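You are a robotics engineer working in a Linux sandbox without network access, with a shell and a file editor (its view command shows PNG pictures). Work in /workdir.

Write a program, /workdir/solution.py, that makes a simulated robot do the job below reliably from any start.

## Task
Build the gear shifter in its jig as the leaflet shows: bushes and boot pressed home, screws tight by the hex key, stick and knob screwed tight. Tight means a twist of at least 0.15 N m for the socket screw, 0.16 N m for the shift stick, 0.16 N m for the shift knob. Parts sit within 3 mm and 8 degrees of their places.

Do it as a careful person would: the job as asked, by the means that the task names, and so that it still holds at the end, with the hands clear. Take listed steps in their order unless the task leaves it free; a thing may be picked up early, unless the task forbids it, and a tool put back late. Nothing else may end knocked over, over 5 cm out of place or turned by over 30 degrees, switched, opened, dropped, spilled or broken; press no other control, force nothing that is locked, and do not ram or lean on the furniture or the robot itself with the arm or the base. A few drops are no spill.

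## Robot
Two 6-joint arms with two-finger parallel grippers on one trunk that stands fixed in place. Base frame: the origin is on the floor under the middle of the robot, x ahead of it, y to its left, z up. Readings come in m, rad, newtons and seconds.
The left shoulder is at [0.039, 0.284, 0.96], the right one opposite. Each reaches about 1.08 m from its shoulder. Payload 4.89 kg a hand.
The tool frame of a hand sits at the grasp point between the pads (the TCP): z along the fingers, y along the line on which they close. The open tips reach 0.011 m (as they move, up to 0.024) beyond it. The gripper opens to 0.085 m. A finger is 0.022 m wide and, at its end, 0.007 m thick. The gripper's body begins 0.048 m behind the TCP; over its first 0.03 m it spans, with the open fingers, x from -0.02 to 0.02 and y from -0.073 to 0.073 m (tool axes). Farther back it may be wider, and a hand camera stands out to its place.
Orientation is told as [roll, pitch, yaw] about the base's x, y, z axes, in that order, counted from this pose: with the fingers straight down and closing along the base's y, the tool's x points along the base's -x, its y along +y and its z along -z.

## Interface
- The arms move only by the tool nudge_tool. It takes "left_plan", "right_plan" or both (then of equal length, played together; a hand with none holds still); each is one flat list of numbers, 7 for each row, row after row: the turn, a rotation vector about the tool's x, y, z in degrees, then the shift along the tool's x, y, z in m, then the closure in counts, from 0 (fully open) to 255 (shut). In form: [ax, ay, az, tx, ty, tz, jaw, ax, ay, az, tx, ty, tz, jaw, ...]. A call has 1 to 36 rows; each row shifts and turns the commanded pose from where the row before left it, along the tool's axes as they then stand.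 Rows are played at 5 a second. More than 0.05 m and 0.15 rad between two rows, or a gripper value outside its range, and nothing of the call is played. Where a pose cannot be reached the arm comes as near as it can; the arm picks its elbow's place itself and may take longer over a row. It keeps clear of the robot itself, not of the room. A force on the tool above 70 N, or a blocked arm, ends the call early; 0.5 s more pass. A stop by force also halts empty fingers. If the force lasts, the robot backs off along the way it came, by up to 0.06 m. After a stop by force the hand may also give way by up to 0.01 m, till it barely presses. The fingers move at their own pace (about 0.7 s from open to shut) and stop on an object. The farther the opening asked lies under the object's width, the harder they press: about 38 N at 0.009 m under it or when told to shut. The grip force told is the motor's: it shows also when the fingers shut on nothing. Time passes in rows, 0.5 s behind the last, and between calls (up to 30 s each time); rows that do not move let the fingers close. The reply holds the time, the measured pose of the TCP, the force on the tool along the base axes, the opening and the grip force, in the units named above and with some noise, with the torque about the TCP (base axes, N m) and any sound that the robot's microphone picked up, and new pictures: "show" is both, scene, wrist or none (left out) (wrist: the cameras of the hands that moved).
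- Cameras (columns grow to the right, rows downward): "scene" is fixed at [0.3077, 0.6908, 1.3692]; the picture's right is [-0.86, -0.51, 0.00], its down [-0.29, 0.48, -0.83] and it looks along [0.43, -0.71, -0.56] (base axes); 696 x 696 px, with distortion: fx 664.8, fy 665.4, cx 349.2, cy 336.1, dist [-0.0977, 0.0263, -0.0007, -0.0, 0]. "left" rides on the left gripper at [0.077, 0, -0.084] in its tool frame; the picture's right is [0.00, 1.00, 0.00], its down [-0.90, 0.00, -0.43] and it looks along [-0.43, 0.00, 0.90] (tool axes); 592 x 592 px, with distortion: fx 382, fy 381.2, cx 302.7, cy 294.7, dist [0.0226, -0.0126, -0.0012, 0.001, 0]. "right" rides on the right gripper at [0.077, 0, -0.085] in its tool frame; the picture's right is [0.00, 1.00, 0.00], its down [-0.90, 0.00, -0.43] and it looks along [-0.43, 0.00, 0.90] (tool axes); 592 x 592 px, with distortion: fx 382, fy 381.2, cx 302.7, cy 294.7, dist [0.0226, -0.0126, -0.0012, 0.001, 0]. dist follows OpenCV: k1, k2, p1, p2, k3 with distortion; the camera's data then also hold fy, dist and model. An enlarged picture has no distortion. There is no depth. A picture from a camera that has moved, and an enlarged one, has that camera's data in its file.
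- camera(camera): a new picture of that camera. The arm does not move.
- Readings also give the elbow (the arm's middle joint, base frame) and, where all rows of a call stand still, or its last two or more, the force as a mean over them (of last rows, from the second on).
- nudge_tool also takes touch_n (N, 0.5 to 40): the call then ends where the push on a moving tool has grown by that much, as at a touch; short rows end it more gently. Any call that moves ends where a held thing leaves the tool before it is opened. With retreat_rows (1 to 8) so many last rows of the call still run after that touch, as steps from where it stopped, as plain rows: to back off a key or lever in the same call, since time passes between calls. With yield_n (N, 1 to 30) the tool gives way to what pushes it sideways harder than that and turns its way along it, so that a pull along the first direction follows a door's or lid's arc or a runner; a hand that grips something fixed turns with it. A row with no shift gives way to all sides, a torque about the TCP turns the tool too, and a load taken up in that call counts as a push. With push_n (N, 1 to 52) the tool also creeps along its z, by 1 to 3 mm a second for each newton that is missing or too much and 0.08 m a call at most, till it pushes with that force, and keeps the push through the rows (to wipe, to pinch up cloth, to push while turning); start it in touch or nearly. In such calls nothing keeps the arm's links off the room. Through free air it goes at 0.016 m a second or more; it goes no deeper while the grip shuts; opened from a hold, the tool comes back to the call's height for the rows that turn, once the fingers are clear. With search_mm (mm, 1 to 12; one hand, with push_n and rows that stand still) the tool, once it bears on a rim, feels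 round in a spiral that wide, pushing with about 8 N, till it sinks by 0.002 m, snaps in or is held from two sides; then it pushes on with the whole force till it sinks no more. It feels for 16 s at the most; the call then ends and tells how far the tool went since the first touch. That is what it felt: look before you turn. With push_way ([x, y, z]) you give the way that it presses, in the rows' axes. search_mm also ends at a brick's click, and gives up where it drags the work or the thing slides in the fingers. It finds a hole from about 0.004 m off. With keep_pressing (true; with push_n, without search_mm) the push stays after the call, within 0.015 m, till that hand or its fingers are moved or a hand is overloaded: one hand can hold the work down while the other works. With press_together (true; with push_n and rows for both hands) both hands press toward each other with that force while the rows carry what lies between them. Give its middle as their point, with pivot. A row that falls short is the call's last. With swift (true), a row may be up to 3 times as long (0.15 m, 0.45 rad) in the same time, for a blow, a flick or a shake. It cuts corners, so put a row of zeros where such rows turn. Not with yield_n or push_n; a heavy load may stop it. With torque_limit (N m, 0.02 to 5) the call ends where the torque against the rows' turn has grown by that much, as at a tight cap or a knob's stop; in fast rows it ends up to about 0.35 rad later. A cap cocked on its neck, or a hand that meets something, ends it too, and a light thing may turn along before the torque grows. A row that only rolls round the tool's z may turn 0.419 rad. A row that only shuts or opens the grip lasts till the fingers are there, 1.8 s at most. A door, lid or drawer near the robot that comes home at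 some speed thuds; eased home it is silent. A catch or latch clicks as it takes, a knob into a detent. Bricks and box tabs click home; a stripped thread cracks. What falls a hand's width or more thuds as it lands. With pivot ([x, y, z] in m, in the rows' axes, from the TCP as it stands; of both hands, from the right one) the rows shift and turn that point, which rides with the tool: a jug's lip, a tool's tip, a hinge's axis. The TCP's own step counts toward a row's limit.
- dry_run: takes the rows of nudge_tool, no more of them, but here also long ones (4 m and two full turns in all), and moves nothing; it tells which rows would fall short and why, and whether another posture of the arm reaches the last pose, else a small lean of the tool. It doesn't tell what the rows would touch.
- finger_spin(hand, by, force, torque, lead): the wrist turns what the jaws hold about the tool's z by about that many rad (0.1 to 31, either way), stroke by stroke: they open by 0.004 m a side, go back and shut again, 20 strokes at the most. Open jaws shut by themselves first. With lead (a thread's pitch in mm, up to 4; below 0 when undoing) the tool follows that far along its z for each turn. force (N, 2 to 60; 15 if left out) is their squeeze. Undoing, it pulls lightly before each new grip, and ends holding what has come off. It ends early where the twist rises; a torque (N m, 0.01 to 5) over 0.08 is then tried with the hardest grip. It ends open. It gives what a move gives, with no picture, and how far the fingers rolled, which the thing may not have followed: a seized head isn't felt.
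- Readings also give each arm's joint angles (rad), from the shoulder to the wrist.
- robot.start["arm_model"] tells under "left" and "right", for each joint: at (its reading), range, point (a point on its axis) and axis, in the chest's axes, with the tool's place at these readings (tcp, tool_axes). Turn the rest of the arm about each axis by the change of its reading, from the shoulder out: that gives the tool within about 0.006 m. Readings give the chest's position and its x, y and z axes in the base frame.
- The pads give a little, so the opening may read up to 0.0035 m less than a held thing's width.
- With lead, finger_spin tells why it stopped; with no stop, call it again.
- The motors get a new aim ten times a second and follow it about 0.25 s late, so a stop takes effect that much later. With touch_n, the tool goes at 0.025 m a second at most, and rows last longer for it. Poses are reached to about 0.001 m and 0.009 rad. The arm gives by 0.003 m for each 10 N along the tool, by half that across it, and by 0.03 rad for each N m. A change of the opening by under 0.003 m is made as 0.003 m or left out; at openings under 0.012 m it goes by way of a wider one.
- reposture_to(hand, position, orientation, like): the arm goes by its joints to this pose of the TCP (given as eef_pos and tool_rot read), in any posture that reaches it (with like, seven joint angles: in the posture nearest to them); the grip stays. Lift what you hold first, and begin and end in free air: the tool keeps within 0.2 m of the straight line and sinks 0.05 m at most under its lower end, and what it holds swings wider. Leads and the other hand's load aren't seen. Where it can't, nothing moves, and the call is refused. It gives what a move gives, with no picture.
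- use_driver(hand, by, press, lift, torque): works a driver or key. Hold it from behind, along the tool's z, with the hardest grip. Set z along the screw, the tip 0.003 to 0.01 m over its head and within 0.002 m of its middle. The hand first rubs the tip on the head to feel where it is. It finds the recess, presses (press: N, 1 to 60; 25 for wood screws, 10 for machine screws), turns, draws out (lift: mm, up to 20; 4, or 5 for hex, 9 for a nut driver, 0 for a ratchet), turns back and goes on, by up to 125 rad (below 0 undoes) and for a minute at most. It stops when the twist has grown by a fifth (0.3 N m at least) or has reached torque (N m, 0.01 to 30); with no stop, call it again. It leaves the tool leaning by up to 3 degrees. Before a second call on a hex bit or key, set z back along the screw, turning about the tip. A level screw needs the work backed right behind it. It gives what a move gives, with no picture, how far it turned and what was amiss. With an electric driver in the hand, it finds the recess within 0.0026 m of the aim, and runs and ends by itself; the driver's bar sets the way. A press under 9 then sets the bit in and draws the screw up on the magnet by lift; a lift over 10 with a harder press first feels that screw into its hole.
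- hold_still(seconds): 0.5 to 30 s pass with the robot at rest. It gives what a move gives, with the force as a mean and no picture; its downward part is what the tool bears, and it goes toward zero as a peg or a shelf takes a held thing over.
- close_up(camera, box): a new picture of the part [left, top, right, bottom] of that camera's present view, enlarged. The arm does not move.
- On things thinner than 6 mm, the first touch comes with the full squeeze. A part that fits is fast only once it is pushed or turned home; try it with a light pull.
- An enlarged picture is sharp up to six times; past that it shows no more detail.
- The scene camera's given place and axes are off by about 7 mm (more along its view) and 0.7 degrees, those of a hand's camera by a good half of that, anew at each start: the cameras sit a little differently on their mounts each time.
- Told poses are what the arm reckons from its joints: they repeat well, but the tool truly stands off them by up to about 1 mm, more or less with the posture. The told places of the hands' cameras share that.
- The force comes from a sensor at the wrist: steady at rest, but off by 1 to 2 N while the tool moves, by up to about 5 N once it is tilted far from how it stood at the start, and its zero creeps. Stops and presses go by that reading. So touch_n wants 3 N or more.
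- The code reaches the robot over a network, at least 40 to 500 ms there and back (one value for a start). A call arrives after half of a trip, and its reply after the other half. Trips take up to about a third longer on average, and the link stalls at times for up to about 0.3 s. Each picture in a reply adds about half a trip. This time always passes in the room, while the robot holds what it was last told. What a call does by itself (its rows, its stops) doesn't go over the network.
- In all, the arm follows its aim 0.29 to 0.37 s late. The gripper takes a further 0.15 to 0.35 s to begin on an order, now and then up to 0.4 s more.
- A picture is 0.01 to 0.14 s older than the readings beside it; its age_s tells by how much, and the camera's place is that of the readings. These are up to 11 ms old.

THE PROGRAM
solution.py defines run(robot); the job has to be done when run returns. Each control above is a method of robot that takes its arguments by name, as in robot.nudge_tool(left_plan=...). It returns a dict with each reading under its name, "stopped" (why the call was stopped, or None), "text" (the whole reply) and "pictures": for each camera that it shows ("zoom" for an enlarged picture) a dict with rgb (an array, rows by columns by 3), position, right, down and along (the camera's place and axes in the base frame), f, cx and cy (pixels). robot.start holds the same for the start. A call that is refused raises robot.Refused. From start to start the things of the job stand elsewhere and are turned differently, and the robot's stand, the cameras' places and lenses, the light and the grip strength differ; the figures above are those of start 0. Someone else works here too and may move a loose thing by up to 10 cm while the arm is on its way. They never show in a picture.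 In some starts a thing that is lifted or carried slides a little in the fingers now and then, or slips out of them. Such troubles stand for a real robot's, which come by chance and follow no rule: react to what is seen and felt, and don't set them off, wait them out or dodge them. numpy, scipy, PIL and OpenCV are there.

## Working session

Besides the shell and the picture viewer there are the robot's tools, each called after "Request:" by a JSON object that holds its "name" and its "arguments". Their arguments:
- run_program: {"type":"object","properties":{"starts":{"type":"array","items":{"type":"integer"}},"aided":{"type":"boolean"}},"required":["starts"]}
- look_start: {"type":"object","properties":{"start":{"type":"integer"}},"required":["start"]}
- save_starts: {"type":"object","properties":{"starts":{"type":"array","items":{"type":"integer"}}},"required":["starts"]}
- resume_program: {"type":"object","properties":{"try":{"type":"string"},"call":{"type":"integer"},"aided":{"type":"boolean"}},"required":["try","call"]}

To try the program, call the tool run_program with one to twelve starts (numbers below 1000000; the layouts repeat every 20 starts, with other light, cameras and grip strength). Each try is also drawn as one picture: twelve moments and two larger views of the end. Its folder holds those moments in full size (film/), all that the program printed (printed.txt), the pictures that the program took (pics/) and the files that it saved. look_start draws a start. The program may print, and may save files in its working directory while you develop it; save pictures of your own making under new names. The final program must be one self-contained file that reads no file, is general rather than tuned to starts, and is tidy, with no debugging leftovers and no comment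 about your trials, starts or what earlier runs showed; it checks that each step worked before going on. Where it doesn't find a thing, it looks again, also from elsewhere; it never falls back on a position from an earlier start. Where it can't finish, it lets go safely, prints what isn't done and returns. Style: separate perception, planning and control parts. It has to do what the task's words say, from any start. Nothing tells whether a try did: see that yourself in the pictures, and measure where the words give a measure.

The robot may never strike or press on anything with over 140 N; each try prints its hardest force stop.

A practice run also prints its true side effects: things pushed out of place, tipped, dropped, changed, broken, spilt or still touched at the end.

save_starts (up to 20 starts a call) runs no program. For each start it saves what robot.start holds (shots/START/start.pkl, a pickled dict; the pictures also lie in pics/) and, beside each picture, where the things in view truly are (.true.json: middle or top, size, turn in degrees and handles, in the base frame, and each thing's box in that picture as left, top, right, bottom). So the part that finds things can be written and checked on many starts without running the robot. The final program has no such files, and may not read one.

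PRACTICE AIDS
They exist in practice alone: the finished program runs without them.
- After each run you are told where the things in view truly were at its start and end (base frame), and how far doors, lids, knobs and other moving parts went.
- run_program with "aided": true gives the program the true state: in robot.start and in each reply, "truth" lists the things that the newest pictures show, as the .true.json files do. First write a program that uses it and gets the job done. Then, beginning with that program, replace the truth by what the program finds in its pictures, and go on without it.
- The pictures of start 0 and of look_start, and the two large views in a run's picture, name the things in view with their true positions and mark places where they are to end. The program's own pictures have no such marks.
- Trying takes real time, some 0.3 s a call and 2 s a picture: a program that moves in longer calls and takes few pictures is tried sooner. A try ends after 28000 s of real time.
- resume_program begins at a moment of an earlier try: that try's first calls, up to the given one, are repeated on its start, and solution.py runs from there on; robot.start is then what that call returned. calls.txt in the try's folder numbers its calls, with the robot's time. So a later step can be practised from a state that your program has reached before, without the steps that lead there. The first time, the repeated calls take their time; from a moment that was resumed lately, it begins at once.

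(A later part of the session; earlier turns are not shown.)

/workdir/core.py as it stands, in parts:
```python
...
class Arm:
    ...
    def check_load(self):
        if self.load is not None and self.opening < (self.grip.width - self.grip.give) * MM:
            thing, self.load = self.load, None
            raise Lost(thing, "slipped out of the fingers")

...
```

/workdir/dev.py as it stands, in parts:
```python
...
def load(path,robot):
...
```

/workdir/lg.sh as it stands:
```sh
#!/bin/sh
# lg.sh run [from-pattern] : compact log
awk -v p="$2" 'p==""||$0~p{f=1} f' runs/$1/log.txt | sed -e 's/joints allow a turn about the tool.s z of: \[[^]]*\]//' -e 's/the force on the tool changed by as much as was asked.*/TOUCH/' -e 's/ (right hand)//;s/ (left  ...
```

```bash
cd /workdir; for s in 73 63; do W=170 ./lg.sh 024_start$s "saved s22" | sed -n 1,26p | cut -c1-150; done; sed -n 400,475p src/40_planning.py
```

```text
== saved s22 {'what': 'fitting the boot'} at call 650 t 1607 cpu 96 rss 297 clock 21:40
 plan stick right 0.3 w18 gap6.0 [0. -6. 7.]
 plan stick right 0.3 w18 gap6.0 [0. -6. 7.]
 #651 t1613.4 L 24r j111 -> [421.6 461. 1079. ] [-0.1 -0.1 -0.2] F[0.2 -0.1 0.3] T[0.02 0.04 -0.02] o47.6 g0 
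 #652 t1619.0 R 23r j0 -> [934.5 -280.8 898.6] [0.2 -5.7 6.4] F[-0.4 0.4 -0.5] T[-0.05 -0.05 0.01] o84.8 g0 
 #653 close_up right
 fit holder 0.59 (883.2 -358.2 774.0 | -0.1 0.1 -83.1) moved [-0.43 0.3 0.01]
 fit stick 0.60 (934.4 -279.1 774.0 | 0.2 -0.0 -83.1) moved [-0.05 -0.02 0.03]
 #654 t1621.0 R 4r j165 -> [933.9 -279.3 887.5] [0.3 -6.1 6.7] F[-0.6 -0.1 -0.4] T[-0.01 -0.07 0.01] o30.0 g0 
 #655 t1624.0 R 11r j165 {'touch_n': 8.0} -> [934.3 -279.6 839.1] [0.3 -6.1 6.7] F[-0.6 0. -0.2] T[0.04 -0.08 0.02] o30.0 g0 
 #656 t1625.8 R 2r j237 -> [934.3 -279.4 839.3] [-0.2 -6.2 6.8] F[-0.9 0.7 -0.3] T[-0.02 -0.14 -0.01] o17.9 g31 
 #657 t1627.8 R 6r j237 -> [934.2 -279.4 875.8] [-0.2 -6.2 6.8] F[-0.5 0. -1.4] T[0.01 -0.08 0. ] o17.9 g31 
 #658 t1632.8 R 20r j237 -> [831.1 10.8 934.5] [0.2 -5.9 29.3] F[-0.6 0.2 -0.8] T[-0.02 -0.1 0.01] o17.9 g31 
 #659 close_up right
 fit stick 0.54 (830.5 11.0 870.2 | 0.1 0.6 -60.5) moved [-0.11 -0.08 0.63]
 fit stick 0.54 (830.5 11.0 870.1 | 0.1 0.6 -60.5) moved [-0.58 -0.13 0.29]
 fit jig 0.59 (830.1 9.9 782.6 | 0.1 0.1 89.5) moved [0.8 1.12 -0.72]
 #660 t1635.3 R 2r j237 -> [831.3 10.6 933.2] [-0.2 -5.8 29.3] F[-0.8 0.2 -0.7] T[-0.01 -0.1 0.02] o17.9 g31 
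 #661 t1637.6 R 7r j237 {'touch_n': 8.0} -> [830.8 10.7 921. ] [-0.3 -5.9 29.3] F[-0.8 -0.5 4.2] T[0.01 0. 0.02] o17.9 g30 
 > lower stick 0.8
 #662 t1640.8 R 12r j237 {'push_n': 2.847174159727924, 'torque_limit': 0.12, way} -> [830.5 11.5 920.7] [-0.6 -6.3 -60.8] F[-0.4 -1. 2.8] T[-0.16 -0.1
 #663 t1642.4 R 2r j178 -> [830.6 11. 919.8] [-0.5 -5.9 -60.8] F[-0.5 0.2 -0.3] T[0. -0.05 0.01] o25.6 g0 
 #664 t1644.2 R 5r j178 -> [831. 11.6 949.9] [-0.5 -5.9 -60.8] F[-0.1 0. -0.7] T[0. -0.02 0. ] o26.0 g0 
 #665 close_up right
 > fit_height stick 0.0 score 0.61
 > plan_twirl left c3.4 gap5.0 150 [0. -12. 49.]
== saved s22 {'what': 'fitting the boot'} at call 655 t 1582 cpu 75 rss 296 clock 21:40
 plan stick right 0.7 w18 gap6.0 [-0. -18. 9.]
 plan stick right 0.7 w18 gap6.0 [-0. -18. 9.]
 #656 t1589.0 L 25r j109 -> [421.9 460.3 1081.1] [0. 0.1 -0.2] F[0.6 -0.3 0. ] T[0.09 0.09 0. ] o48.3 g0 
 #657 t1594.2 R 22r j0 -> [873.4 -271.7 901.1] [0. -17.8 8.6] F[-1.4 -0.8 -1. ] T[0.14 -0.22 0.05] o85.1 g0 
 #658 close_up right
 fit holder 0.69 (786.0 -302.2 773.6 | -0.1 -0.1 -121.2) moved [-0.17 -0.07 0.1 ]
 fit stick 0.65 (874.6 -271.2 773.1 | -0.4 -0.3 -121.2) moved [-0.27 0. -0.13]
 #659 t1596.4 R 4r j165 -> [872.6 -270.8 886.9] [0. -17.8 8.6] F[-1.2 -0.3 -1. ] T[0.07 -0.2 0.02] o30.0 g0 
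 #660 t1599.5 R 11r j165 {'touch_n': 8.0} -> [872.9 -270.6 839.5] [0. -17.8 8.6] F[-1.4 -0.6 -0.5] T[0.1 -0.2 0.02] o30.0 g0 
 #661 t1601.3 R 2r j237 -> [873. -270.5 839.5] [0.1 -17.5 8.6] F[-1.4 -0.7 -1. ] T[0.1 -0.21 0.03] o17.9 g33 
 #662 t1603.3 R 6r j237 -> [873.1 -270.7 875.2] [0.1 -17.5 8.6] F[-1.5 -0.7 -1.7] T[0.11 -0.22 0. ] o17.9 g33 
 #663 t1608.1 R 19r j237 -> [880.2 10.5 936.3] [0.1 -18.1 28.1] F[-1.6 -0.9 -1.4] T[0.13 -0.22 0.01] o17.9 g32 
 #664 close_up right
 fit stick 0.65 (882.8 11.0 870.1 | 0.4 0.7 -101.8) moved [0.29 0.13 0.03]
 fit jig 0.59 (881.5 9.4 782.0 | 0.1 0.0 90.0) moved [1.41 1.22 0.19]
 #665 t1609.8 R 2r j237 -> [879.9 9.6 934.8] [0.1 -17.3 29.7] F[-1.4 -1. -1.4] T[0.17 -0.19 0.02] o17.9 g32 
 #666 t1612.0 R 7r j237 {'touch_n': 8.0} -> [879.7 9.4 921.5] [0. -17.3 29.7] F[-2.2 -1.6 4.1] T[0.14 -0.13 0.03] o17.9 g34 
 > lower stick 0.0
 #667 t1614.5 R 8r j237 {'push_n': 2.477461798608316, 'torque_limit': 0.12, way} -> [880.1 10.8 921.1] [-0.2 -17.2 -30.3] F[-1.2 -0.2 1. ] T[-0.05 -0.
 #668 t1616.2 R 2r j178 -> [880. 11.2 918.9] [-0.2 -17.2 -30.3] F[-1.4 -0.3 -1.2] T[0.05 -0.24 0.06] o25.5 g0 
 #669 t1618.0 R 5r j178 -> [880.2 11.2 948.8] [-0.2 -17.2 -30.3] F[-1.4 -0.3 -1. ] T[0.05 -0.24 0.05] o25.5 g0 
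 #670 close_up right
 > fit_height stick 0.0 score 0.68
 > plan_twirl left c4.7 gap5.0 120 [-0. -30. 30.]
 if move(goal):
def plan_key_grasp(key, screws, others, sides=tuple(SHOULDERS)):
    """The way to hold the key that suits the holder and all the screws best, or None.

    The camera has to be on the side from which it sees the key's tip past the handle. The fingers
    may come askew, as they turn the key in its hole when they shut.
    """
    best, grip = None, KEY_GRIP
    at_key, at_screws = Relief(others, key.middle), Relief(others, screws[0].middle)
    heads, (starts, skews) = [screw.top for screw in screws], key_turns(key.pose)
    for side, (cost, grasp) in itertools.product(sides, grasps(key.shape, grip)):
        costs = at_key.costs(side, starts @ grasp, grip.skin(12), lift_for(key)) + skews
        if grasp[2, 0] < -np.sin(10 * DEG) and np.isfinite(costs.min()):
            strokes = [plan_stroke(side, upright(head) @ grasp, head, grip.skin(0), at_screws, KEY_STROKES)
                       for head in heads]
            cost += costs.min() + np.mean([stroke.cost for stroke in strokes])
            if cost < (best.cost if best else np.inf):
                best = Transfer(cost, side, grip, starts[costs.argmin()] @ grasp, 12)
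    return best


class Twirl(NamedTuple):
    """A way to turn a thing by hand: the hand, the grip, the fingers' gap in mm, and the stroke."""
    cost: float
    side: str
    grip: Grip
    gap: float
    stroke: Stroke

    @property
    def opening(self):
        return (self.grip.width + 2 * self.gap) * MM

    def clearance(self, thing):
        """How far the fingers have to rise to be well above the thing."""
        return thing.shape.height - min(self.grip.lowest) * MM + 18 * MM


def plan_twirl(thing, sinking, others):
    """The best way to turn a thing down its thread, with room for the hand when it has sunk by so much; or None."""
    grip, relief, pose = TWIRL_GRIPS[thing.kind], Relief(others, thing.middle), shifted(thing.pose, -sinking * UP)
    plans = []
    for side, gap, (cost, grasp) in itertools.product(SHOULDERS, (5, 3.5), grasps(thing.shape, grip)):
        if grasp[2, 0] < 0.01 or thing.kind == "screw":
            stroke = plan_stroke(side, pose @ grasp, thing.middle, grip.skin(gap), relief, HAND_STROKES)
            stroke = stroke._replace(start=shifted(stroke.start, sinking * UP))
            plans.append(Twirl(stroke.cost + cost + 0.8 * (gap < 5), side, grip, gap, stroke))
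    best = min(plans, key=lambda plan: plan.cost)
    return best if np.isfinite(best.cost) else None


def room_to_turn(side, tool, point, skin, others, widest=90 * DEG):
    """How far a tool can go on clockwise about the vertical through a point."""
    angles = np.arange(0, widest + DEG, 10 * DEG)
    costs = Relief(others, point).costs(side, np.array([turned_about(tool, point, -UP * a) for a in angles[1:]]), skin)
    return angles[np.isinf(np.append(costs, np.inf)).argmax()]


def press_poses(point, opening):
    """Tool poses that have the lowest edges of the fingertips on a point."""
    poses = np.array([tool_pose((0, 0, 0), (0, pitch * DEG, yaw * DEG))
                      for pitch in range(-42, 43, 6) for yaw in range(0, 360, 15)])
    edges = np.outer(np.sign(-poses[:, 2, 0].round(6)), (PAD_HALF_WIDTH, 0, 0)) + fingertip(opening) * UP
    poses[:, :3, 3] = point - np.einsum("nij,nj->ni", poses[:, :3, :3], edges)
    return poses


def plan_press(side, point, opening, others):
    """The best tool pose in which to press on a point, or None."""
    poses = press_poses(point, opening)
    costs = Relief(others, point).costs(side, poses, gripper_skin(round(opening / MM)), 30 * MM)
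    return poses[costs.argmin()] if np.isfinite(costs.min()) else None


class Shove(NamedTuple):
    """A way to push a thing along with the shut fingertips: the hand, its pose behind the thing, and the shift."""
    cost: float
```

```bash
cd /workdir; sed -n 1,254p src/30_perception.py
```

```text
# ======================================================================================
# Perception
# ======================================================================================


SHAPE_ERROR = 0.12 * MM
WORK_AREA = ((0.55, -0.54), (1.2, 0.6))
RESTING_SLACK = (3, 3, 0.3, 0.05, 0.05, 4)
STOCK_SLACK = (1, 1, 0.3, 0.5, 0.5, 3)
FALLEN_SLACK = (3, 3, 1, 4, 4, 4)
GROUND_LEVELS = np.array([0, -2.5, -5, 2.5, 5]) * MM    # a thing may sink into a hole, or lie on what isn't known
LEVER_PLAY = 0.9 * DEG

# A paint against the bench's grey: log(red / green), log(blue / green), log(green); then how far each may be off.
PAINTS = {
    "white": ((0, 0, 0.42), (0.15, 0.15, 0.2)), "black": ((0, 0, -1.5), (0.25, 0.25, 0.45)),
    "metal": ((0, 0, 0), (0.15, 0.15, 0.7)), "red": ((1.1, -0.08, -1), (0.35, 0.3, 0.6)),
    "blue": ((-0.65, 0.75, -0.5), (0.35, 0.2, 0.5)), "steel blue": ((-0.5, 0.33, -0.55), (0.22, 0.16, 0.5)),
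    "yellow": ((0.07, -1.6, 0.3), (0.15, 0.5, 0.4)), "brass": ((0.14, -0.8, -0.05), (0.13, 0.25, 0.5)),
    "wood": ((0.43, -0.68, -0.25), (0.14, 0.25, 0.5)), "orange": ((0.72, -1.3, -0.1), (0.2, 0.5, 0.5)),
}


class Optics:
    """What is learnt of a hand's camera: how it sits on its mount, and how it shows the bench and the jig."""

    def __init__(self):
        self.correction, self.grey, self.near_edge, self.jig_pose = np.eye(4), None, WORK_AREA[0][0], None


class View:
    """A picture of a hand's camera without its distortion, and the camera's pose."""

    def __init__(self, picture, optics, opening=FULL_OPENING):
        left, _, right = np.linalg.svd(np.column_stack([picture[key] for key in ("right", "down", "along")]))
        self.told = make_pose(picture["position"], left @ right)
        self.optics, self.fingers = optics, gripper_solids(round(opening / MM))
        self.f, self.centre = float(picture["f"]), np.array([picture["cx"], picture["cy"]], float)
        self.rgb = np.ascontiguousarray(picture["rgb"], np.uint8)
        if picture.get("dist") is not None:
            lens = np.array([[self.f, 0, self.centre[0]], [0, self.f, self.centre[1]], [0, 0, 1]])
            real = lens.copy()
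            real[1, 1] = picture.get("fy", self.f)
            maps = cv2.initUndistortRectifyMap(real, np.array(picture["dist"], float), None, lens,
                                               self.rgb.shape[1::-1], cv2.CV_32FC1)
            self.rgb = cv2.remap(self.rgb, *maps, cv2.INTER_CUBIC, borderMode=cv2.BORDER_REPLICATE)
        self.size = np.array(self.rgb.shape[1::-1])
        self.focus = np.ones((1, 1), np.float32)

    def fields(self):
        """What has been worked out from the picture so far."""
        return {}

    @property
    def camera(self):
        return self.told @ self.optics.correction

    @property
    def tool(self):
        return self.told @ inverse(CAMERA_MOUNT)

    def project(self, points, camera=None):
        local = apply(inverse(self.camera if camera is None else camera), points)
        return self.centre + self.f * local[..., :2] / np.maximum(local[..., 2:], 1e-3)

    def rays(self, pixels):
        flat = (np.asarray(pixels, float) - self.centre) / self.f
        return np.concatenate([flat, np.ones_like(flat[..., :1])], -1) @ self.camera[:3, :3].T

    def on_plane(self, pixels, z):
        rays, eye = self.rays(pixels), self.camera[:3, 3]
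        return eye + rays * (z - eye[2]) / np.minimum(rays[..., 2:], -1e-3)

    def pixel_size(self, point):
        return apply(inverse(self.camera), point)[..., 2] / self.f

    def shows(self, pixels, border=3):
        return ((pixels >= border) & (pixels < self.size - border)).all(-1)

    def tones(self):
        """The picture with its dark parts opened up, scaled so that its grain is about 1."""
        tones = cv2.GaussianBlur(np.sqrt(self.rgb.astype(np.float32) + 8), (0, 0), 0.8)
        grain = np.median(np.linalg.norm(tones[::3, 1::3] - tones[::3, :-1:3], axis=2))
        return tones / np.float32(np.clip(grain, 0.03, 0.2))

    def edge_field(self, shrink):
        """Where there are edges and which way they run, as complex numbers of doubled angle."""
        if shrink not in self.fields:
            tones = cv2.resize(self.tones, None, fx=1 / shrink, fy=1 / shrink, interpolation=cv2.INTER_AREA)
            slope = (cv2.Sobel(tones, -1, 1, 0) + 1j * cv2.Sobel(tones, -1, 0, 1)) / 8
            field = (slope * slope).sum(2)
            field *= cv2.resize(self.focus, field.shape[::-1]) / (np.abs(field) + 9 * shrink)
            self.fields[shrink] = (cv2.GaussianBlur(field.real, (0, 0), 0.7)
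                                   + 1j * cv2.GaussianBlur(field.imag, (0, 0), 0.7)).astype(np.complex64)
        return self.fields[shrink]

    def cover(self, pose, solids, mask=None):
        """A mask of the pixels that these solids cover."""
        mask = np.zeros(self.rgb.shape[:2], np.uint8) if mask is None else mask
        for solid in solids:
            pixels = np.clip(self.project(apply(pose, solid.corners)), -4000, 4000)
            cv2.fillConvexPoly(mask, cv2.convexHull(pixels.round().astype(np.int32)), 1)
        return mask

    def spots(self):
        """Where on the bench each pixel lies."""
        return self.on_plane(np.stack(np.meshgrid(*map(np.arange, self.size)), -1), BENCH_HEIGHT)[..., :2].astype(np.float32)

    @property
    def on_bench(self):
        """A mask of the pixels that show the work area and not the fingers."""
        inside = ((self.spots > (self.optics.near_edge, WORK_AREA[0][1])) & (self.spots < WORK_AREA[1])).all(2)
        return inside & (widened(self.cover(self.tool, self.fingers), 9) == 0)

    def hues(self):
        """The picture in the terms of PAINTS. The bench is the commonest grey in a camera's first such picture."""
        tones = np.log(cv2.GaussianBlur(self.rgb.astype(np.float32), (0, 0), 0.7) + 4)
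        hues = np.dstack([tones[..., 0] - tones[..., 1], tones[..., 2] - tones[..., 1], tones[..., 1]])
        greys = hues[self.on_bench & (np.abs(hues[..., :2]) < (0.3, 0.45)).all(2) & (self.rgb[..., 1] > 70)]
        if self.optics.grey is None:
            self.optics.grey = np.median(greys if len(greys) else hues.reshape(-1, 3), axis=0)
        wide = self.f < 0.75 * self.size[0] and len(greys) > 0.4 * self.size.prod()
        return hues - (np.median(greys, axis=0) if wide else self.optics.grey)

    def painted(self, paint):
        """For each pixel, how much it looks like this paint, from 0 to 1."""
        if paint not in self.fields:
            hue, leeway = np.float32(PAINTS[paint])
            self.fields[paint] = np.exp(-0.25 * (np.square(np.square((self.hues - hue) / leeway))).sum(2))
        return self.fields[paint]

    def focused(self, paint, free):
        """This view with its edges weakened, but for those beside free pixels of this paint."""
        beside = widened(np.minimum(2 * self.painted(paint), 1) * free, int(2 + self.f / 400))
        view = copy.copy(self)
        view.fields, view.focus = {}, np.float32(0.3 + 0.7 * beside)
        return view


def widened(mask, pixels):
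    return cv2.dilate(mask, cv2.getStructuringElement(cv2.MORPH_ELLIPSE, (2 * pixels + 1,) * 2))


def screened(points, eye, pose, solids, growth):
    """For each point, whether one of the solids at this pose lies between it and the eye."""
    points, eye = apply(inverse(pose), points), apply(inverse(pose), eye)
    return np.any([solid.hides(points, eye, growth) for solid in solids], axis=0)


def visible_edges(view, things, others=()):
    """The points and directions of the edges of these things that the view should show."""
    eye, points, tangents, probes = view.camera[:3, 3], [], [], []
    for thing in things:
        rows = thing.shape.outline(apply(inverse(thing.pose), eye))
        points.append(apply(thing.pose, rows[:, :3]))
        tangents.append(rows[:, 3:6] @ thing.pose[:3, :3].T)
        probes.append(points[-1] + rows[:, 6:] * thing.pose[:3, 2])
    points, tangents, probes = np.vstack(points), np.vstack(tangents), np.vstack(probes)
    seen = np.flatnonzero(view.shows(view.project(points)))
    for thing in [*things, *(other for other in others if other not in things)]:
        seen = seen[~screened(probes[seen], eye, thing.pose, thing.shape.solids, -0.3 * MM)]
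    seen = seen[~screened(probes[seen], eye, view.tool, view.fingers, 1 * MM)]
    return points[seen], tangents[seen]


def edge_normals(view, points, tangents):
    pixels = view.project(points)
    return pixels, unit(view.project(points + 0.1 * MM * tangents) - pixels)[:, ::-1] * (-1, 1)


def outline_scores(view, thing, reach, others, grain):
    """Slides a thing's outline over the picture. Returns a square map of the scores, and its cells' size in pixels."""
    points, tangents = visible_edges(view, thing.family(), others)
    if len(points) < 20:
        return np.zeros((1, 1)), 1
    every = len(points) // 300 + 1
    pixels, normals = edge_normals(view, points[::every], tangents[::every])
    size = view.pixel_size(thing.middle)
    shrink = int(np.clip(max(grain, reach / 30) / size, 1, 8))
    field, span = view.edge_field(shrink), int(np.clip(reach / size / shrink, 1, 60))
    field = np.pad(field, span + 1)
    total = np.zeros((2 * span + 1, 2 * span + 1), np.complex64)
    weights = ((normals[:, 0] - 1j * normals[:, 1]) ** 2).astype(np.complex64)
    for (u, v), weight in zip(((pixels + 0.5) / shrink + 0.5).round().astype(int), weights):
        total += weight * field[v:v + 2 * span + 1, u:u + 2 * span + 1]
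    return total.real / (len(pixels) + 15), shrink


def match_outline(view, thing, reach, others=(), grain=0.0):
    """The best score of a thing's outline near its place in the picture, and the shift to there in pixels."""
    scores, cell = outline_scores(view, thing, reach, others, grain)
    v, u = np.unravel_index(scores.argmax(), scores.shape)
    return scores[v, u], (np.array([u, v]) - len(scores) // 2) * cell


def search(view, thing, poses, reach, others=(), grain=0.0, level=True):
    """Tries a thing near each of the poses and leaves it at the best. Returns the score.

    With level it slides on its own height, else across the line of sight.
    """
    best_score, best_pose = -1.0, thing.pose
    for pose in poses:
        thing.pose = pose
        score, shift = match_outline(view, thing, reach, others, grain)
        if score > best_score:
            middle = thing.middle
            if level:
                way = view.on_plane(view.project(middle) + shift, middle[2]) - middle
            else:
                way = view.camera[:3, :2] @ shift * view.pixel_size(middle)
            best_score, best_pose = score, shifted(pose, way)
    thing.pose = best_pose
    return best_score


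def edges_beside(view, pixels, normals, spread):
    """The picture's edges across each model point: their offsets in pixels, and their strengths from 0 to 1."""
    steps = np.linspace(-3.5 * spread, 3.5 * spread, int(14 * max(spread, 2)) + 1)

    def tones(offset):
        where = (pixels[:, None] + normals[:, None] * (steps[:, None] + offset)).astype(np.float32)
        return cv2.remap(view.tones, where[..., 0], where[..., 1], cv2.INTER_CUBIC, borderMode=cv2.BORDER_REPLICATE)

    slope = np.linalg.norm(tones(0.5) - tones(-0.5), axis=2)
    before, here, after = slope[:, :-2], slope[:, 1:-1], slope[:, 2:]
    strengths = np.where((here >= before) & (here > after), np.tanh(here / 5) ** 2, 0)
    offsets = steps[1:-1] + (steps[1] - steps[0]) * (after - before) / np.maximum(4 * here - 2 * (after + before), 1e-6)
    best = np.argsort(-strengths, axis=1)[:, :8]
    return np.take_along_axis(offsets, best, 1), np.take_along_axis(strengths, best, 1)


def refine(views, thing, slack, others=(), axes=np.eye(3), spreads=(4, 2.5, 1.5, 1), expected=None, pivot=None):
    """Draws a thing onto the edges in the views. Returns the share of its edges that were found.

    slack tells how far it may be from the expected pose: three shifts in mm and three turns in
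    degrees, along the given axes and about its middle or a pivot in its own axes. spreads tell
    how far, in pixels, each round looks for edges.
    """
    origin = thing.pose if expected is None else expected
    pivot = thing.shape.middle if pivot is None else pivot
    now, pivot = apply(thing.pose, pivot), apply(origin, pivot)
    scale = np.repeat([MM, DEG], 3) * slack

    def placed(x):
        return shifted(turned_about(origin, pivot, axes @ (x * scale)[3:]), axes @ (x * scale)[:3])

    x = np.append(axes.T @ (now - pivot), axes.T @ turn_vector(thing.pose[:3, :3] @ origin[:3, :3].T)) / scale
    support = 0.0
    for spread in spreads:
        findings, nudges = [], [placed(x + 0.01 * step) @ inverse(thing.pose) for step in np.eye(6)]
```

```bash
cd /workdir; for f in runs/02[234]_start*/log.txt; do awk -v f=$f '/^  #/{p=c; c=$0} /^fitting|^tightening|^putting|^laying/{ if ($0 ~ /slipped/) print substr(f,6,11), $0, "|", substr(p,1,62), "|", substr(c,1,62), (match(c,/row [0-9]+/)?substr(c,RSTART,RLENGTH):"") }' $f; done | sed 's/slipped out of the fingers//; s/  */ /g' ; sed -n 1,200p src/20_shapes.py | grep -n "SHAPES\|^    \"\|HOLDER\|def \|class " | cut -c1-220
```

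```text
023_start48 fitting the screw: the screw | #466 t1140.3 R 2r j252 -> [ 892.8 -405.6 810.9] [ 0.1 -11 | #467 t1142.3 R 6r j252 -> [ 892.8 -405.8 847.1] [ 0.1 -11 row 6
024_start64 fitting the screw: the screw | #421 t1006.7 R 2r j252 -> [ 788. -343.7 814.9] [ -0.3 -24 | #422 t1008.6 R 6r j252 -> [ 788.2 -344.7 851. ] [ -0.3 -24 row 6
024_start72 fitting the screw: the screw | #297 t764.8 R 6r j252 -> [ 772.3 -316.7 847.9] [ -0.1 -18. | #298 t769.1 R 26r j252 -> [870.7 -89.2 911. ] [ 0.2 -17.8 row 18
024_start74 fitting the bush: the bush | #256 t784.8 L 7r j213 -> [827.5 180.7 840.9] [ -0.8 -6.4 - | #257 t789.5 L 20r j213 -> [767.2 454.4 789.9] [ 0.4 -5.2 10 row 19
024_start75 fitting the lever: the lever | #124 t324.4 L 4r j249 -> [628.6 10.9 786.6] [ 0.1 49. 1 | #125 t326.4 L 32r j249 -> [631.9 11.3 896.1] [ 0.1 47. row 6
6:class Solid:
7:    """A convex piece of a thing: it hides what lies behind it and stands in the hand's way."""
9:    def __init__(self, corners):
15:    def hides(self, points, eye, growth):
29:def ring_points(radius, z, count, x=0.0, y=0.0):
34:def box_corners(xs, ys, zs):
38:class Shape:
39:    """The edges that a camera sees of a thing, and the solids that it fills. Built in mm."""
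43:    def __init__(self, paint, period=0, tilts=()):
53:    def add_edges(self, points, tangents, sunk):
59:    def circle(self, radius, z, x=0.0, y=0.0, sunk=0.0):
63:    def line(self, start, end, sunk=0.0):
69:    def rectangle(self, half_x, half_y, z, corner, x=0.0, y=0.0, sunk=0.0):
75:    def hexagon(self, flats, z, sunk=0.0):
81:    def hex_bar(self, flats, length):
89:    def hole(self, radius, z, x=0.0, y=0.0, chamfer=1.0):
93:    def slab(self, half_x, half_y, low, high, corner, x=0.0, y=0.0, chamfer=0.0, foot=True):
102:    def lathe(self, *profile, foot=True):
113:    def pebble(self, radius, z, core=(0, 0, 0)):
120:    def six_holes(self, z, screw_radius, chamfer=1.0):
128:    def corners(self):
132:    def middle(self):
136:    def blot(self):
142:    def body(self):
150:    def height(self):
154:    def spread(self):
157:    def holds(self, points, growth):
161:    def resting(self, axes):
168:    def lying_tilt(self):
173:    def rests(self):
177:    def outline(self, eye):
```

```bash
cd /workdir; for k in cup lever collar boot stick knob screw bush; do echo -n "$k: "; for f in runs/02[34]_start*/log.txt; do grep -hE "> (lower|work_in) $k" $f | awk -v n=$(echo $f | cut -c15-16) '{s=s sprintf("%s%s ", ($2=="lower"?"L":"w"),$4); if ($4>1.5) bad=1} END{if(bad && n!=74) printf "[%s: %s] ", n, s}'; done; echo; done; grep -n "def fallen" -A3 src/20_shapes.py; grep -n "^HOLDER_STOCK" -A5 src/20_shapes.py; grep -n "def paint_share" -A16 src/30_perception.py; ls *.py | tr '\n' ' '; sed -n 1,40p t62.py
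```

```text
cup: [40: L3.6 w0.4 ] 
lever: [53: L-2.4 L16.9 w14.3 w12.5 L13.8 w11.0 w7.7 L6.5 w3.5 w0.6 L0.6 ] [61: L16.1 w-0.4 ] [64: L16.2 w0.1 ] [66: L16.2 w-0.4 ] [70: L16.2 w-0.4 ] 
collar: 
boot: [47: L1.8 ] [59: L3.0 w-0.5 ] [61: L2.3 ] 
stick: 
knob: 
screw: 
bush: [40: L8.2 w1.2 L0.1 ] [78: L0.2 L7.6 w0.2 ] 
314:    def fallen(self):
315-        return tilt_of(self.pose) > 25 * DEG
316-
317-    def ride_on(self, carrier):
214:HOLDER_STOCK = (
215-    ("pin", (-137.5, 4, -30)), ("pin", (-102.5, 4, -30)), ("bush", (-127.5, -48, -11)), ("bush", (-77.5, -48, -11)),
216-    ("screw", (-52.5, 0, -30)), ("screw", (-17.5, 0, -30)), ("screw", (17.5, 0, -30)), ("screw", (52.5, 0, -30)),
217-    ("ring", (12.5, -48, 8)), ("stick", (-72.5, 60, 0)), ("knob", (-12.5, 58, 0)), ("key", (45.5, 60, -30)),
218-)
219-HOLDER_BORES = {"pin": 4.3, "screw": 4.3, "key": 3.9}
555:def paint_share(view, thing, free=True):
556-    """Whether the free pixels that a thing covers have its paint, from 0 to 1."""
557-    shown = (view.cover(thing.pose, thing.shape.solids) > 0) & free
558-    return min(1.0, view.painted(thing.shape.paint)[shown].mean() / 0.3) if shown.any() else 0.0
559-
560-
561-def likeness(views, masks, thing, known):
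562-    """How well the views that have a thing in a free place agree with it, in outline and in paint."""
563-    scores, weights = [0.0], [0.25]
564-    for view, free in zip(views, masks):
565-        covered = view.cover(thing.pose, thing.shape.solids) > 0
566-        if (covered & free).any() and view.shows(view.project(thing.middle), 10):
567-            scores.append(paint_share(view, thing, free) * match_outline(view, thing, 12 * MM, known)[0])
568-            weights.append(free[covered].mean() ** 2)
569-    return np.average(scores, weights=weights)
570-
571-
core.py core_before_wrap.py d1.py d2.py dev.py devlib.py dl.py dr.py droptest.py dv.py e1.py e10.py e11.py e12.py e2.py e3.py e4.py e_wrap.py ed.py jigs.py kl.py m1.py m2.py m3.py m4.py m5.py m6.py meas.py montage.py pm.py replay.py showtruth.py smoke.py sol_dev.py sol_drop.py solution.py t1.py t10.py t11.py t12.py t13.py t2.py t20.py t21.py t22.py t23.py t3.py t30.py t31.py t32.py t4.py t40.py t41.py t42.py t43.py t5.py t50.py t51.py t6.py t60.py t61.py t62.py t63.py t64.py t7.py t8.py t9.py tw.py vs.py zs.py """fit_in_hand on all hover pictures of a batch: how far does it move the logged result?"""
from t60 import *
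for run in sys.argv[1:]:
    L=open(f'runs/{run}/log.txt').read().split('\n'); out=[]; opening=0; n=0; saved='s01'
    for i,l in enumerate(L):
        if m:=re.search(r' o([\d.]+) g(\d+)',l): opening=float(m[1])*MM; g=int(m[2])
        if m:=re.match(r'== saved (s\d+)',l): saved=m[1]
        if (m:=re.match(r'\s+#(\d+) close_up',l)) and g>5 and (k:=re.match(r'\s+fit (\w+) ([\d.]+) \((.*)\|(.*)\) moved',L[i+1])) and k[1]!='key':
            fits=[k]+([k2] if (k2:=re.match(r'\s+fit (%s) ([\d.]+) \((.*)\|(.*)\) moved'%k[1],L[i+2])) else [])
            best=fits[1] if len(fits)>1 and float(fits[1][2])>float(k[2])+.08 else k
            v,job=setup(run,int(m[1]),saved); v.fingers=gripper_solids(round(opening/MM))
            p=pose(*map(float,(best[3]+best[4]).split())); t=Thing(k[1],p)
            jig=Thing('jig',v.optics.jig_pose); others=[jig]+[Thing(r.kind,jig.pose@r.local) for r in job.bench.jig.riders]
            fit_in_hand(v,t,v.tool,others); d=(t.pose-p)[:3,3]/MM; n+=1; dy=wrap(yaw_of(t.pose)-yaw_of(p))/DEG
            if np.linalg.norm(d)>0.9 or abs(dy)>2: out.append('%s#%s %s %s %.0f'%(k[1],m[1],k[2],d.round(1),dy))
    print(run,n,out,flush=True)
```

```bash
cd /workdir; for f in runs/02[34]_start*/log.txt; do echo "$(echo $f | cut -c6-16) $(awk '/saved s07/{f=1} /saved s08/{f=0} f' $f | grep -B12 -m1 "> lower lever" | grep -E "fit lever|fit jig|lower" | tail -3 | sed 's/ *fit //; s/  */ /g; s/moved//; s/ > lower lever/L/' | tr '\n' ';') $(awk '/saved s07/{f=1} /saved s08/{f=0} f' $f | grep -m1 "plan lever" | sed 's/.*lever//; s/w14 gap6.0//; s/  */ /g')"; done; grep -n "def lever_shape" -A22 src/20_shapes.py;  grep -n "def lever_shape" -A22 src_bak_ctx10/20_shapes.py; cat t60.py | head -30
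```

```text
023_start40 lever 0.66 (831.1 59.6 798.8 | -0.4 -0.2 90.3)  [-0.32 0.03 -0.06];jig 0.76 (831.3 60.3 781.2 | -0.1 -0.1 -90.0)  [ 0.35 0.72 -0.03];L 0.7;  right 0.4 [ 0. -12. 18.]
023_start43 lever 0.67 (880.6 10.7 797.6 | 0.1 -0.4 90.2)  [ 0.6 -0. -0.23];jig 0.71 (880.3 10.9 781.7 | -0.0 0.0 -89.8)  [-0.38 0.05 0.1 ];L 0.5;  left 2.9 [ -0. -36. -29.]
023_start45 lever 0.65 (829.9 60.5 799.1 | -0.6 -0.3 89.4)  [-0.23 -0.17 0.26];jig 0.73 (831.2 59.0 781.3 | -0.1 -0.1 -90.8)  [-0.42 0.86 0.03];L 0.2;  right 0.4 [ 0. -12. -2.]
023_start47 lever 0.67 (829.3 61.5 798.9 | -0.1 -0.4 89.9)  [-0.01 0.12 0.32];jig 0.66 (829.2 59.8 781.6 | 0.0 -0.1 -90.2)  [-0.44 0.64 0. ];L 0.6;  right 0.4 [ 0. -12. -40.]
023_start48 lever 0.64 (830.3 -39.8 798.1 | -0.0 -0.3 90.5)  [-0.13 -0.23 0.37];jig 0.66 (828.7 -40.2 781.6 | 0.1 -0.1 -89.7)  [ 0.3 -0.46 0.15];L 0.4;  right 0.3 [ -0. -0. -28.]
023_start49 lever 0.68 (830.4 -44.6 796.9 | 0.3 -0.6 -90.2)  [ 0.11 -0.57 -0.35];jig 0.68 (829.7 -40.3 783.0 | -0.0 -0.0 -89.9)  [ 0.2 -0.47 -0.35];L 0.2;  left 0.9 [ 0. -18. -16.]
023_start51 lever 0.58 (830.2 60.1 797.3 | 0.0 0.0 -89.5)  [0.11 0.03 0.2 ];jig 0.70 (830.4 59.5 781.4 | -0.0 -0.0 90.1)  [ 0.19 -0.56 -0.21];L 0.8;  left 0.2 [ -0. -6. -56.]
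023_start53 lever 0.49 (827.5 5.5 797.0 | 0.9 2.9 89.5)  [ 0.02 0.42 -0.07];jig 0.68 (830.5 9.3 781.8 | -0.0 0.0 -90.1)  [ 0.64 -0.1 0.34];L 16.9;  left 4.7 [-13. -41. 5.]
023_start56 lever 0.67 (881.6 -40.1 797.6 | 1.2 0.4 -89.8)  [-0.04 0.03 -0.45];jig 0.78 (880.6 -38.4 781.3 | -0.0 0.0 -90.0)  [-0.25 0.14 -0.38];L 0.0;  right 1.5 [ -0. -24. 32.]
023_start57 lever 0.61 (829.1 9.5 799.7 | -0.0 0.3 89.9)  [-0.01 -0. 0.08];jig 0.75 (829.4 9.0 782.2 | 0.0 0.0 -90.4)  [ 0. 0.03 -0.16];L 0.8;  right 0.3 [ 0. -6. 38.]
023_start59 lever 0.56 (828.7 8.9 797.3 | -0.2 0.4 89.7)  [-0.08 0.04 0.14];jig 0.65 (830.0 10.1 781.2 | 0.0 0.0 90.1)  [ 0.19 -0.19 -0.54];L 1.2;  left 0.2 [ 0. -6. -31.]
024_start61 lever 0.67 (829.4 11.2 796.7 | -0.1 -0.0 90.2)  [ 0.01 0.26 -0.29];jig 0.66 (828.5 10.1 781.6 | -0.0 -0.1 -90.3)  [ 0.09 0.4 -0.17];L 16.1;  right 0.2 [ -0. -6. -10.]
024_start62 lever 0.69 (829.6 -41.4 797.0 | -0.3 -0.3 90.0)  [ 0.4 0.04 -0.48];jig 0.71 (828.4 -41.6 781.0 | 0.0 -0.0 -89.7)  [-0.57 0.03 -0.04];L -0.2;  right 0.2 [-0. -0. 19.]
024_start63 lever 0.70 (879.0 10.9 797.2 | -0.7 0.4 -90.5)  [-0.22 0.22 0.28];jig 0.72 (879.4 9.9 781.3 | 0.1 -0.0 90.1)  [ 0.06 0.04 -0.13];L 0.6;  left 2.9 [ -0. -37. -28.]
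024_start64 lever 0.60 (881.5 9.7 795.9 | -0.1 -0.0 -90.2)  [ 0.05 0.1 -0.13];jig 0.64 (879.7 11.5 781.7 | -0.1 -0.1 -89.7)  [ 0.25 0.01 -0.31];L 16.2;  right 0.8 [ -0. -18. 52.]
024_start66 lever 0.69 (881.7 9.2 798.1 | 0.0 -0.1 90.2)  [ 0.17 -0.14 0.09];jig 0.71 (881.0 9.3 781.8 | -0.0 0.0 -90.0)  [ 0.12 -0.15 -0.32];L 16.2;  left 0.5 [ 0. -12. 9.]
024_start70 lever 0.70 (882.6 -40.3 797.3 | 0.5 -0.0 -90.2)  [ 0.6 -0.68 -0.63];jig 0.74 (879.4 -39.3 781.7 | 0.0 0.0 -89.9)  [ 0.03 0.06 -0.16];L 16.2;  right 2.3 [ -1. -30. 46.]
024_start72 lever 0.65 (880.5 12.2 797.8 | 0.0 0.4 -89.7)  [ 0.44 -0.01 -0.34];jig 0.68 (879.9 11.2 781.8 | -0.1 0.1 -89.6)  [0.25 0.12 0.03];L -0.4;  left 0.7 [ 0. -12. -99.]
024_start73 lever 0.61 (832.8 11.2 798.7 | -0.7 -0.3 90.8)  [ 0.31 0.36 -0.21];jig 0.70 (830.8 10.7 781.2 | -0.0 0.2 90.2)  [ 0.78 0.42 -0.34];L 0.7;  left 4.8 [ 0. 49. 130.]
024_start74  
024_start75   left 5.8 [ -0. 49. 174.]
024_start78 lever 0.71 (880.4 10.3 796.9 | 0.3 -0.5 90.7)  [ 0.09 0.08 -0.11];jig 0.78 (880.2 10.7 781.7 | 0.0 -0.0 -90.3)  [-0.39 -0.53 -0.23];L -0.7;  right 0.6 [ -0. -12. -12.]
235:def lever_shape():
236-    return tang_shape().pebble(13, 30).lathe((7, 41), (7, 88.2), (6.3, 89), (4.8, 89), (4.8, 100.2), (4.05, 101))
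237-
238-
239-def tang_shape():
240-    shape = Shape("metal", 180, tilts=(96,)).slab(6, 3.5, 0, 19, 0.3)
241-    for x, y, _ in box_corners((-6, 6), (-3.5, 3.5), (0,)):
242-        shape.line((x, y, 1), (x, y, 18))
243-    return shape
244-
245-
246-def holder_shape():
247-    shape = Shape("wood", 360).slab(120, 82, -34, 0, 8, x=-42.5, y=6).rectangle(6.5, 4, 0, 0.5, x=-130.5, y=60)
248-    for kind, (x, y, _) in HOLDER_STOCK:
249-        if kind in HOLDER_BORES:
250-            shape.circle(HOLDER_BORES[kind], 0, x, y)
251-    return shape
252-
253-
254-def leaflet_shape():
255-    """A sheet that slants back from its foot, which is its y axis."""
256-    shape = Shape("white", 360)
257-    shape.solids.append(Solid([(x, y, z) for y in (-212, 212) for x, z in ((-4, 0), (146, 262), (170, 0))]))
234:def lever_shape():
235-    return tang_shape().pebble(13, 30).lathe((7, 41), (7, 88.2), (6.3, 89), (4.8, 89), (4.8, 100.2), (4.05, 101))
236-
237-
238-def tang_shape():
239-    shape = Shape("metal", 180, tilts=(96,)).slab(6, 3.5, 0, 19, 0.3)
240-    for x, y, _ in box_corners((-6, 6), (-3.5, 3.5), (0,)):
241-        shape.line((x, y, 1), (x, y, 18))
242-    return shape
243-
244-
245-def holder_shape():
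246-    shape = Shape("wood", 360).slab(120, 82, -34, 0, 8, x=-42.5, y=6).rectangle(6.5, 4, 0, 0.5, x=-130.5, y=60)
247-    for kind, (x, y, _) in HOLDER_STOCK:
248-        if kind in HOLDER_BORES:
249-            shape.circle(HOLDER_BORES[kind], 0, x, y)
250-    return shape
251-
252-
253-def leaflet_shape():
254-    """A sheet that slants back from its foot, which is its y axis."""
255-    shape = Shape("white", 360)
256-    shape.solids.append(Solid([(x, y, z) for y in (-212, 212) for x, z in ((-4, 0), (146, 262), (170, 0))]))
"""in-hand lever fit at given calls"""
from dv import *
import sys,re
from replay import U
def setup(run,call,pk):
    job,_,_=U(open(f'runs/{run}/{pk}.pkl','rb')).load()
    fs=[f for f in sorted(glob.glob('runs/%s/pics/*.png'%run),key=lambda f:int(os.path.basename(f).split('_')[0])) if not os.path.basename(f).startswith('000')]
    k=0
    for l in open(f'runs/{run}/log.txt'):
        if m:=re.match(r'\s+#(\d+) (camera|close_up) (\w+)',l):
            if int(m[1])==call: side=m[3]; break
            k+=1
    o=Optics(); o.__dict__.update(job.arms[side].optics.__dict__)
    return View(pic(fs[k]),o,0.014),job
def pose(x,y,z,a,b,c): return make_pose(np.array([x,y,z])*MM,Rotation.from_euler('xyz',[a,b,c],degrees=True).as_matrix())
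if __name__=='__main__':
    v,job=setup('023_start53',143,'s07')
    imgs=[]
    for p in [pose(828.0,9.8,797.0,0.5,-0.6,89.4),pose(827.5,5.5,797.0,0.9,2.9,89.5)]:
        t=Thing('lever',p)
        im=cv2.resize(v.rgb,None,fx=2,fy=2,interpolation=cv2.INTER_CUBIC)
        P,_=visible_edges(v,[t],())
        for u,w in (v.project(P)+.5)*2: cv2.circle(im,(int(u),int(w)),1,(255,0,255),-1)
        H=im.shape[0]; imgs.append(im[int(H*.18):int(H*.8),int(H*.3):int(H*.7)])
    print(v.size,v.f,fmt(v.camera))
    sheet(imgs,2,'/tmp/m.png')
```

```bash
cd /workdir; python - <<'EOF'
import json,glob
f=sorted(glob.glob('shots/*/pics/*scene*.true.json'))[0]
d=json.load(open(f))
for t in (d if isinstance(d,list) else d.get('things',d)):
    if 'lever' in str(t): print(t)
EOF
for s in 61 64 66 70; do awk '/saved s07/{f=1} /saved s08/{f=0} f' runs/024_start$s/log.txt | grep -B1 -A8 -m1 "> lower lever" | grep -E "^  #|work_in" | sed 's/{[^}]*}//; s/  */ /g; s/T\[.*//' | cut -c1-100; echo; done; diff src/20_shapes.py src_bak_ctx10/20_shapes.py; sed -n 100,120p src/20_shapes.py; sed -n 177,205p src/20_shapes.py
```

```text
{'name': 'ball lever', 'centre': [0.944, -0.183, 0.79], 'size': [0.026, 0.026, 0.101], 'yaw': 89.0, 'tilt': 0, 'foot_top_z': [0.74, 0.841], 'box': [279, 273, 293, 295]}
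 #129 t318.3 R 14r j249 -> [828.1 10.4 859.9] [-0.2 -5.8 39.3] F[0.1 0.4 0.8] 
 #130 t319.4 R 2r j249 -> [829. 9.7 859.8] [ 0. -5.7 51.4] F[0.2 0.6 2.2] 
 #131 t320.9 R 4r j249 -> [828.8 9.9 859.8] [ 0. -5.6 27.4] F[ 0.7 -0.2 2.9] 
 #132 t322.9 R 6r j249 -> [829.2 9.3 859.9] [ 0.1 -5.6 69.4] F[-0.9 0.5 1.8] 
 #133 t325.2 R 8r j249 -> [828.5 9.9 859.7] [ 0.1 -5.6 9.5] F[0.6 0.7 2.4] 
 #134 t326.7 R 4r j249 -> [828.3 9.5 859.7] [ 0.5 -5.7 39.6] F[-0.8 1.6 2.9] 
 #135 t332.2 R 5r j249 -> [829.8 10.2 843.4] [-0.6 -5.7 39.7] F[0.2 0.6 0.9] 
 #136 t333.3 R 2r j249 -> [829.8 10.2 843.4] [-0.6 -5.7 39.7] F[-0.6 -0.1 4.1] 
 > work_in lever -0.4

 #129 t330.1 R 14r j249 -> [876.6 8.2 862.8] [ 0.1 -17.7 30.1] F[-0.4 0.3 1.2] 
 #130 t331.3 R 2r j249 -> [877.2 7.4 862.9] [ -0.1 -17.6 42.2] F[-1.4 -0.2 4. ] 
 #131 t332.8 R 4r j249 -> [876.6 8.8 862.9] [ 0. -17.6 18.1] F[0.2 0.3 3.7] 
 #132 t334.7 R 6r j249 -> [878.1 6.7 862.9] [ 0.4 -17.5 59.9] F[-2.1 1.3 3.1] 
 #133 t337.1 R 8r j249 -> [876.2 9.4 862.6] [ 0.2 -17.4 -0.3] F[-0.4 1.2 3.4] 
 #134 t338.6 R 4r j249 -> [876.4 8. 862.8] [ 0.4 -17.3 29.8] F[-1.9 0.5 4.1] 
 #135 t343.9 R 5r j249 -> [878. 7.4 846.6] [ 0.8 -18.2 29.9] F[-1.7 0.6 1.9] 
 #136 t345.2 R 3r j249 -> [877.9 7.4 846.6] [ 0.8 -18.3 29.9] F[-3.3 0. 6.3] 
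 > work_in lever 0.1

 #146 t394.8 L 14r j249 -> [878.5 10.4 860.6] [ 0.2 -12. -30.2] F[ 0.2 -0.3 0.4] 
 #147 t396.0 L 2r j249 -> [878.4 10. 860.5] [ 0.2 -12.1 -18.4] F[ 1.2 -0.6 2.6] 
 #148 t397.7 L 4r j249 -> [878.9 10.8 860.6] [ 0.1 -12. -42.6] F[ 0.4 -0.6 -0.2] 
 #149 t399.7 L 6r j249 -> [878.4 10. 860.5] [ 0.1 -11.9 -0.5] F[-0.4 -0.1 3.4] 
 #150 t402.2 L 8r j249 -> [879.1 11.6 860.7] [ -0.4 -12. -60.6] F[ 0. -0.8 3.1] 
 #151 t403.8 L 4r j249 -> [879. 11.2 859.2] [ -0.5 -11.9 -30.6] F[ 1.8 -0.6 -1. ] 
 #152 t422.3 L 5r j249 -> [880.9 8.6 843.7] [ 0.1 -12. -32.5] F[0.9 4.7 6.5] 
 #153 t423.5 L 2r j249 -> [881.4 7.6 844. ] [ 0.4 -11.6 -32.5] F[-3.6 6.6 7.5] 
 > work_in lever -0.4

 #125 t297.8 R 14r j249 -> [876.7 -37.3 862.7] [ 0.2 -29.6 -39.7] F[0.7 0.3 1.1] 
 #126 t298.8 R 2r j249 -> [876.2 -37.8 862.7] [ 0.4 -29.8 -28.1] F[1.1 1.1 3.3] 
 #127 t300.3 R 4r j249 -> [877. -36.8 862.7] [ 0.1 -29.9 -52.2] F[ 1. -0.3 4.1] 
 #128 t302.1 R 6r j249 -> [875. -39.7 862.4] [ 0.3 -30.2 -10.4] F[0.7 1. 3.5] 
 #129 t304.4 R 8r j249 -> [877. -35.8 862.7] [ 0.2 -30.4 -68.7] F[1.8 0.4 3.8] 
 #130 t306.2 R 4r j249 -> [873.7 -38.1 862.8] [ 0.6 -30.3 -38.8] F[3.1 1.7 2.3] 
 #131 t311.9 R 5r j249 -> [877.9 -36.2 846.1] [ -2. -29.1 -37.1] F[0.1 0.3 1.6] 
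 #132 t313.0 R 2r j249 -> [877.9 -36.1 846.1] [ -2. -29.2 -37.1] F[0. 0.2 4.7] 
 > work_in lever -0.4

145,146c145
<         points = np.vstack([np.linspace(low, high, int(np.abs(high - low).max() / (7 * MM)) + 2).reshape(-1, 3)
<                             for low, high in ends])
---
>         points = np.vstack([np.linspace(low, high, int(np.abs(high - low).max() / (7 * MM)) + 2).reshape(-1, 3) for low, high in ends])
210c209
< JIG_HEIGHT = 42 * MM    # from the bench to the top of the base, which is the jig's origin
---
> JIG_HEIGHT = 41.5 * MM    # from the bench to the top of the base, which is the jig's origin
        return self.rectangle(half_x, half_y, low, corner, x, y) if foot else self

    def lathe(self, *profile, foot=True):
        """A round body from its outline of (radius, height), going up."""
        for radius, z in profile[0 if foot else 1:]:
            self.circle(radius, z)
        for (r0, z0), (r1, z1) in zip(profile, profile[1:]):
            if z1 - z0 > 2:
                self.cones.append(np.array([r0, z0, r1, z1]) * MM)
            if z1 > z0:
                self.solids.append(Solid(np.vstack([ring_points(r0, z0, 16), ring_points(r1, z1, 16)])))
        return self

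    def pebble(self, radius, z, core=(0, 0, 0)):
        """A ball, or with a core a box with rounded edges."""
        self.pebbles.append((radius * MM, z * MM * UP, np.array(core) * MM))
        skin = np.vstack([ring_points(np.cos(a), np.sin(a), 12) for a in np.linspace(-1.3, 1.3, 6)])
        self.solids.append(Solid(skin * radius + np.sign(skin) * core + z * UP))
        return self

    def six_holes(self, z, screw_radius, chamfer=1.0):
    def outline(self, eye):
        """The fixed edges and the silhouettes as they are from the eye, in the thing's axes."""
        rows = [self.edges]
        for r0, z0, r1, z1 in self.cones:
            cosine = (r0 + (eye[2] - z0) * (r1 - r0) / (z1 - z0)) / max(np.hypot(eye[0], eye[1]), 1e-9)
            share = np.linspace(0.1, 0.9, int(np.clip((z1 - z0) / (self.SPACING * MM), 3, 20)))[:, None]
            for side in (-1, 1) if abs(cosine) < 1 else ():
                angle = np.arctan2(eye[1], eye[0]) + side * np.arccos(cosine)
                out = np.array([np.cos(angle), np.sin(angle), 0])
                way = out * (r1 - r0) + UP * (z1 - z0)
                rows.append(np.hstack([out * r0 + UP * z0 + share * way, 0 * share + unit(way), 0 * share]))
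        for radius, middle, core in self.pebbles:
            sight = unit(eye - middle)
            across = unit(np.cross(sight, [1, 0.01, 0.02]))
            out = ring_points(1, 0, 40)[:, :2] @ [across, np.cross(sight, across)]
            centres = middle + np.sign(out) * core
            sights = eye - centres
            sine = radius / np.linalg.norm(sights, axis=1, keepdims=True)
            sights = unit(sights)
            out = unit(out - sights * (out * sights).sum(1, keepdims=True))
            rim = centres + radius * (out * np.sqrt(1 - sine ** 2) + sights * sine)
            rows.append(np.hstack([rim, np.cross(out, sights), 0 * sine]))
            share = np.linspace(0.05, 0.95, 20)[:, None]
            for start, way in zip(rim, np.roll(rim, -1, axis=0) - rim):
                if np.linalg.norm(way) > 20 * MM:
                    rows.append(np.hstack([start + share * way, 0 * share + unit(way), 0 * share]))
        return np.vstack(rows)
```

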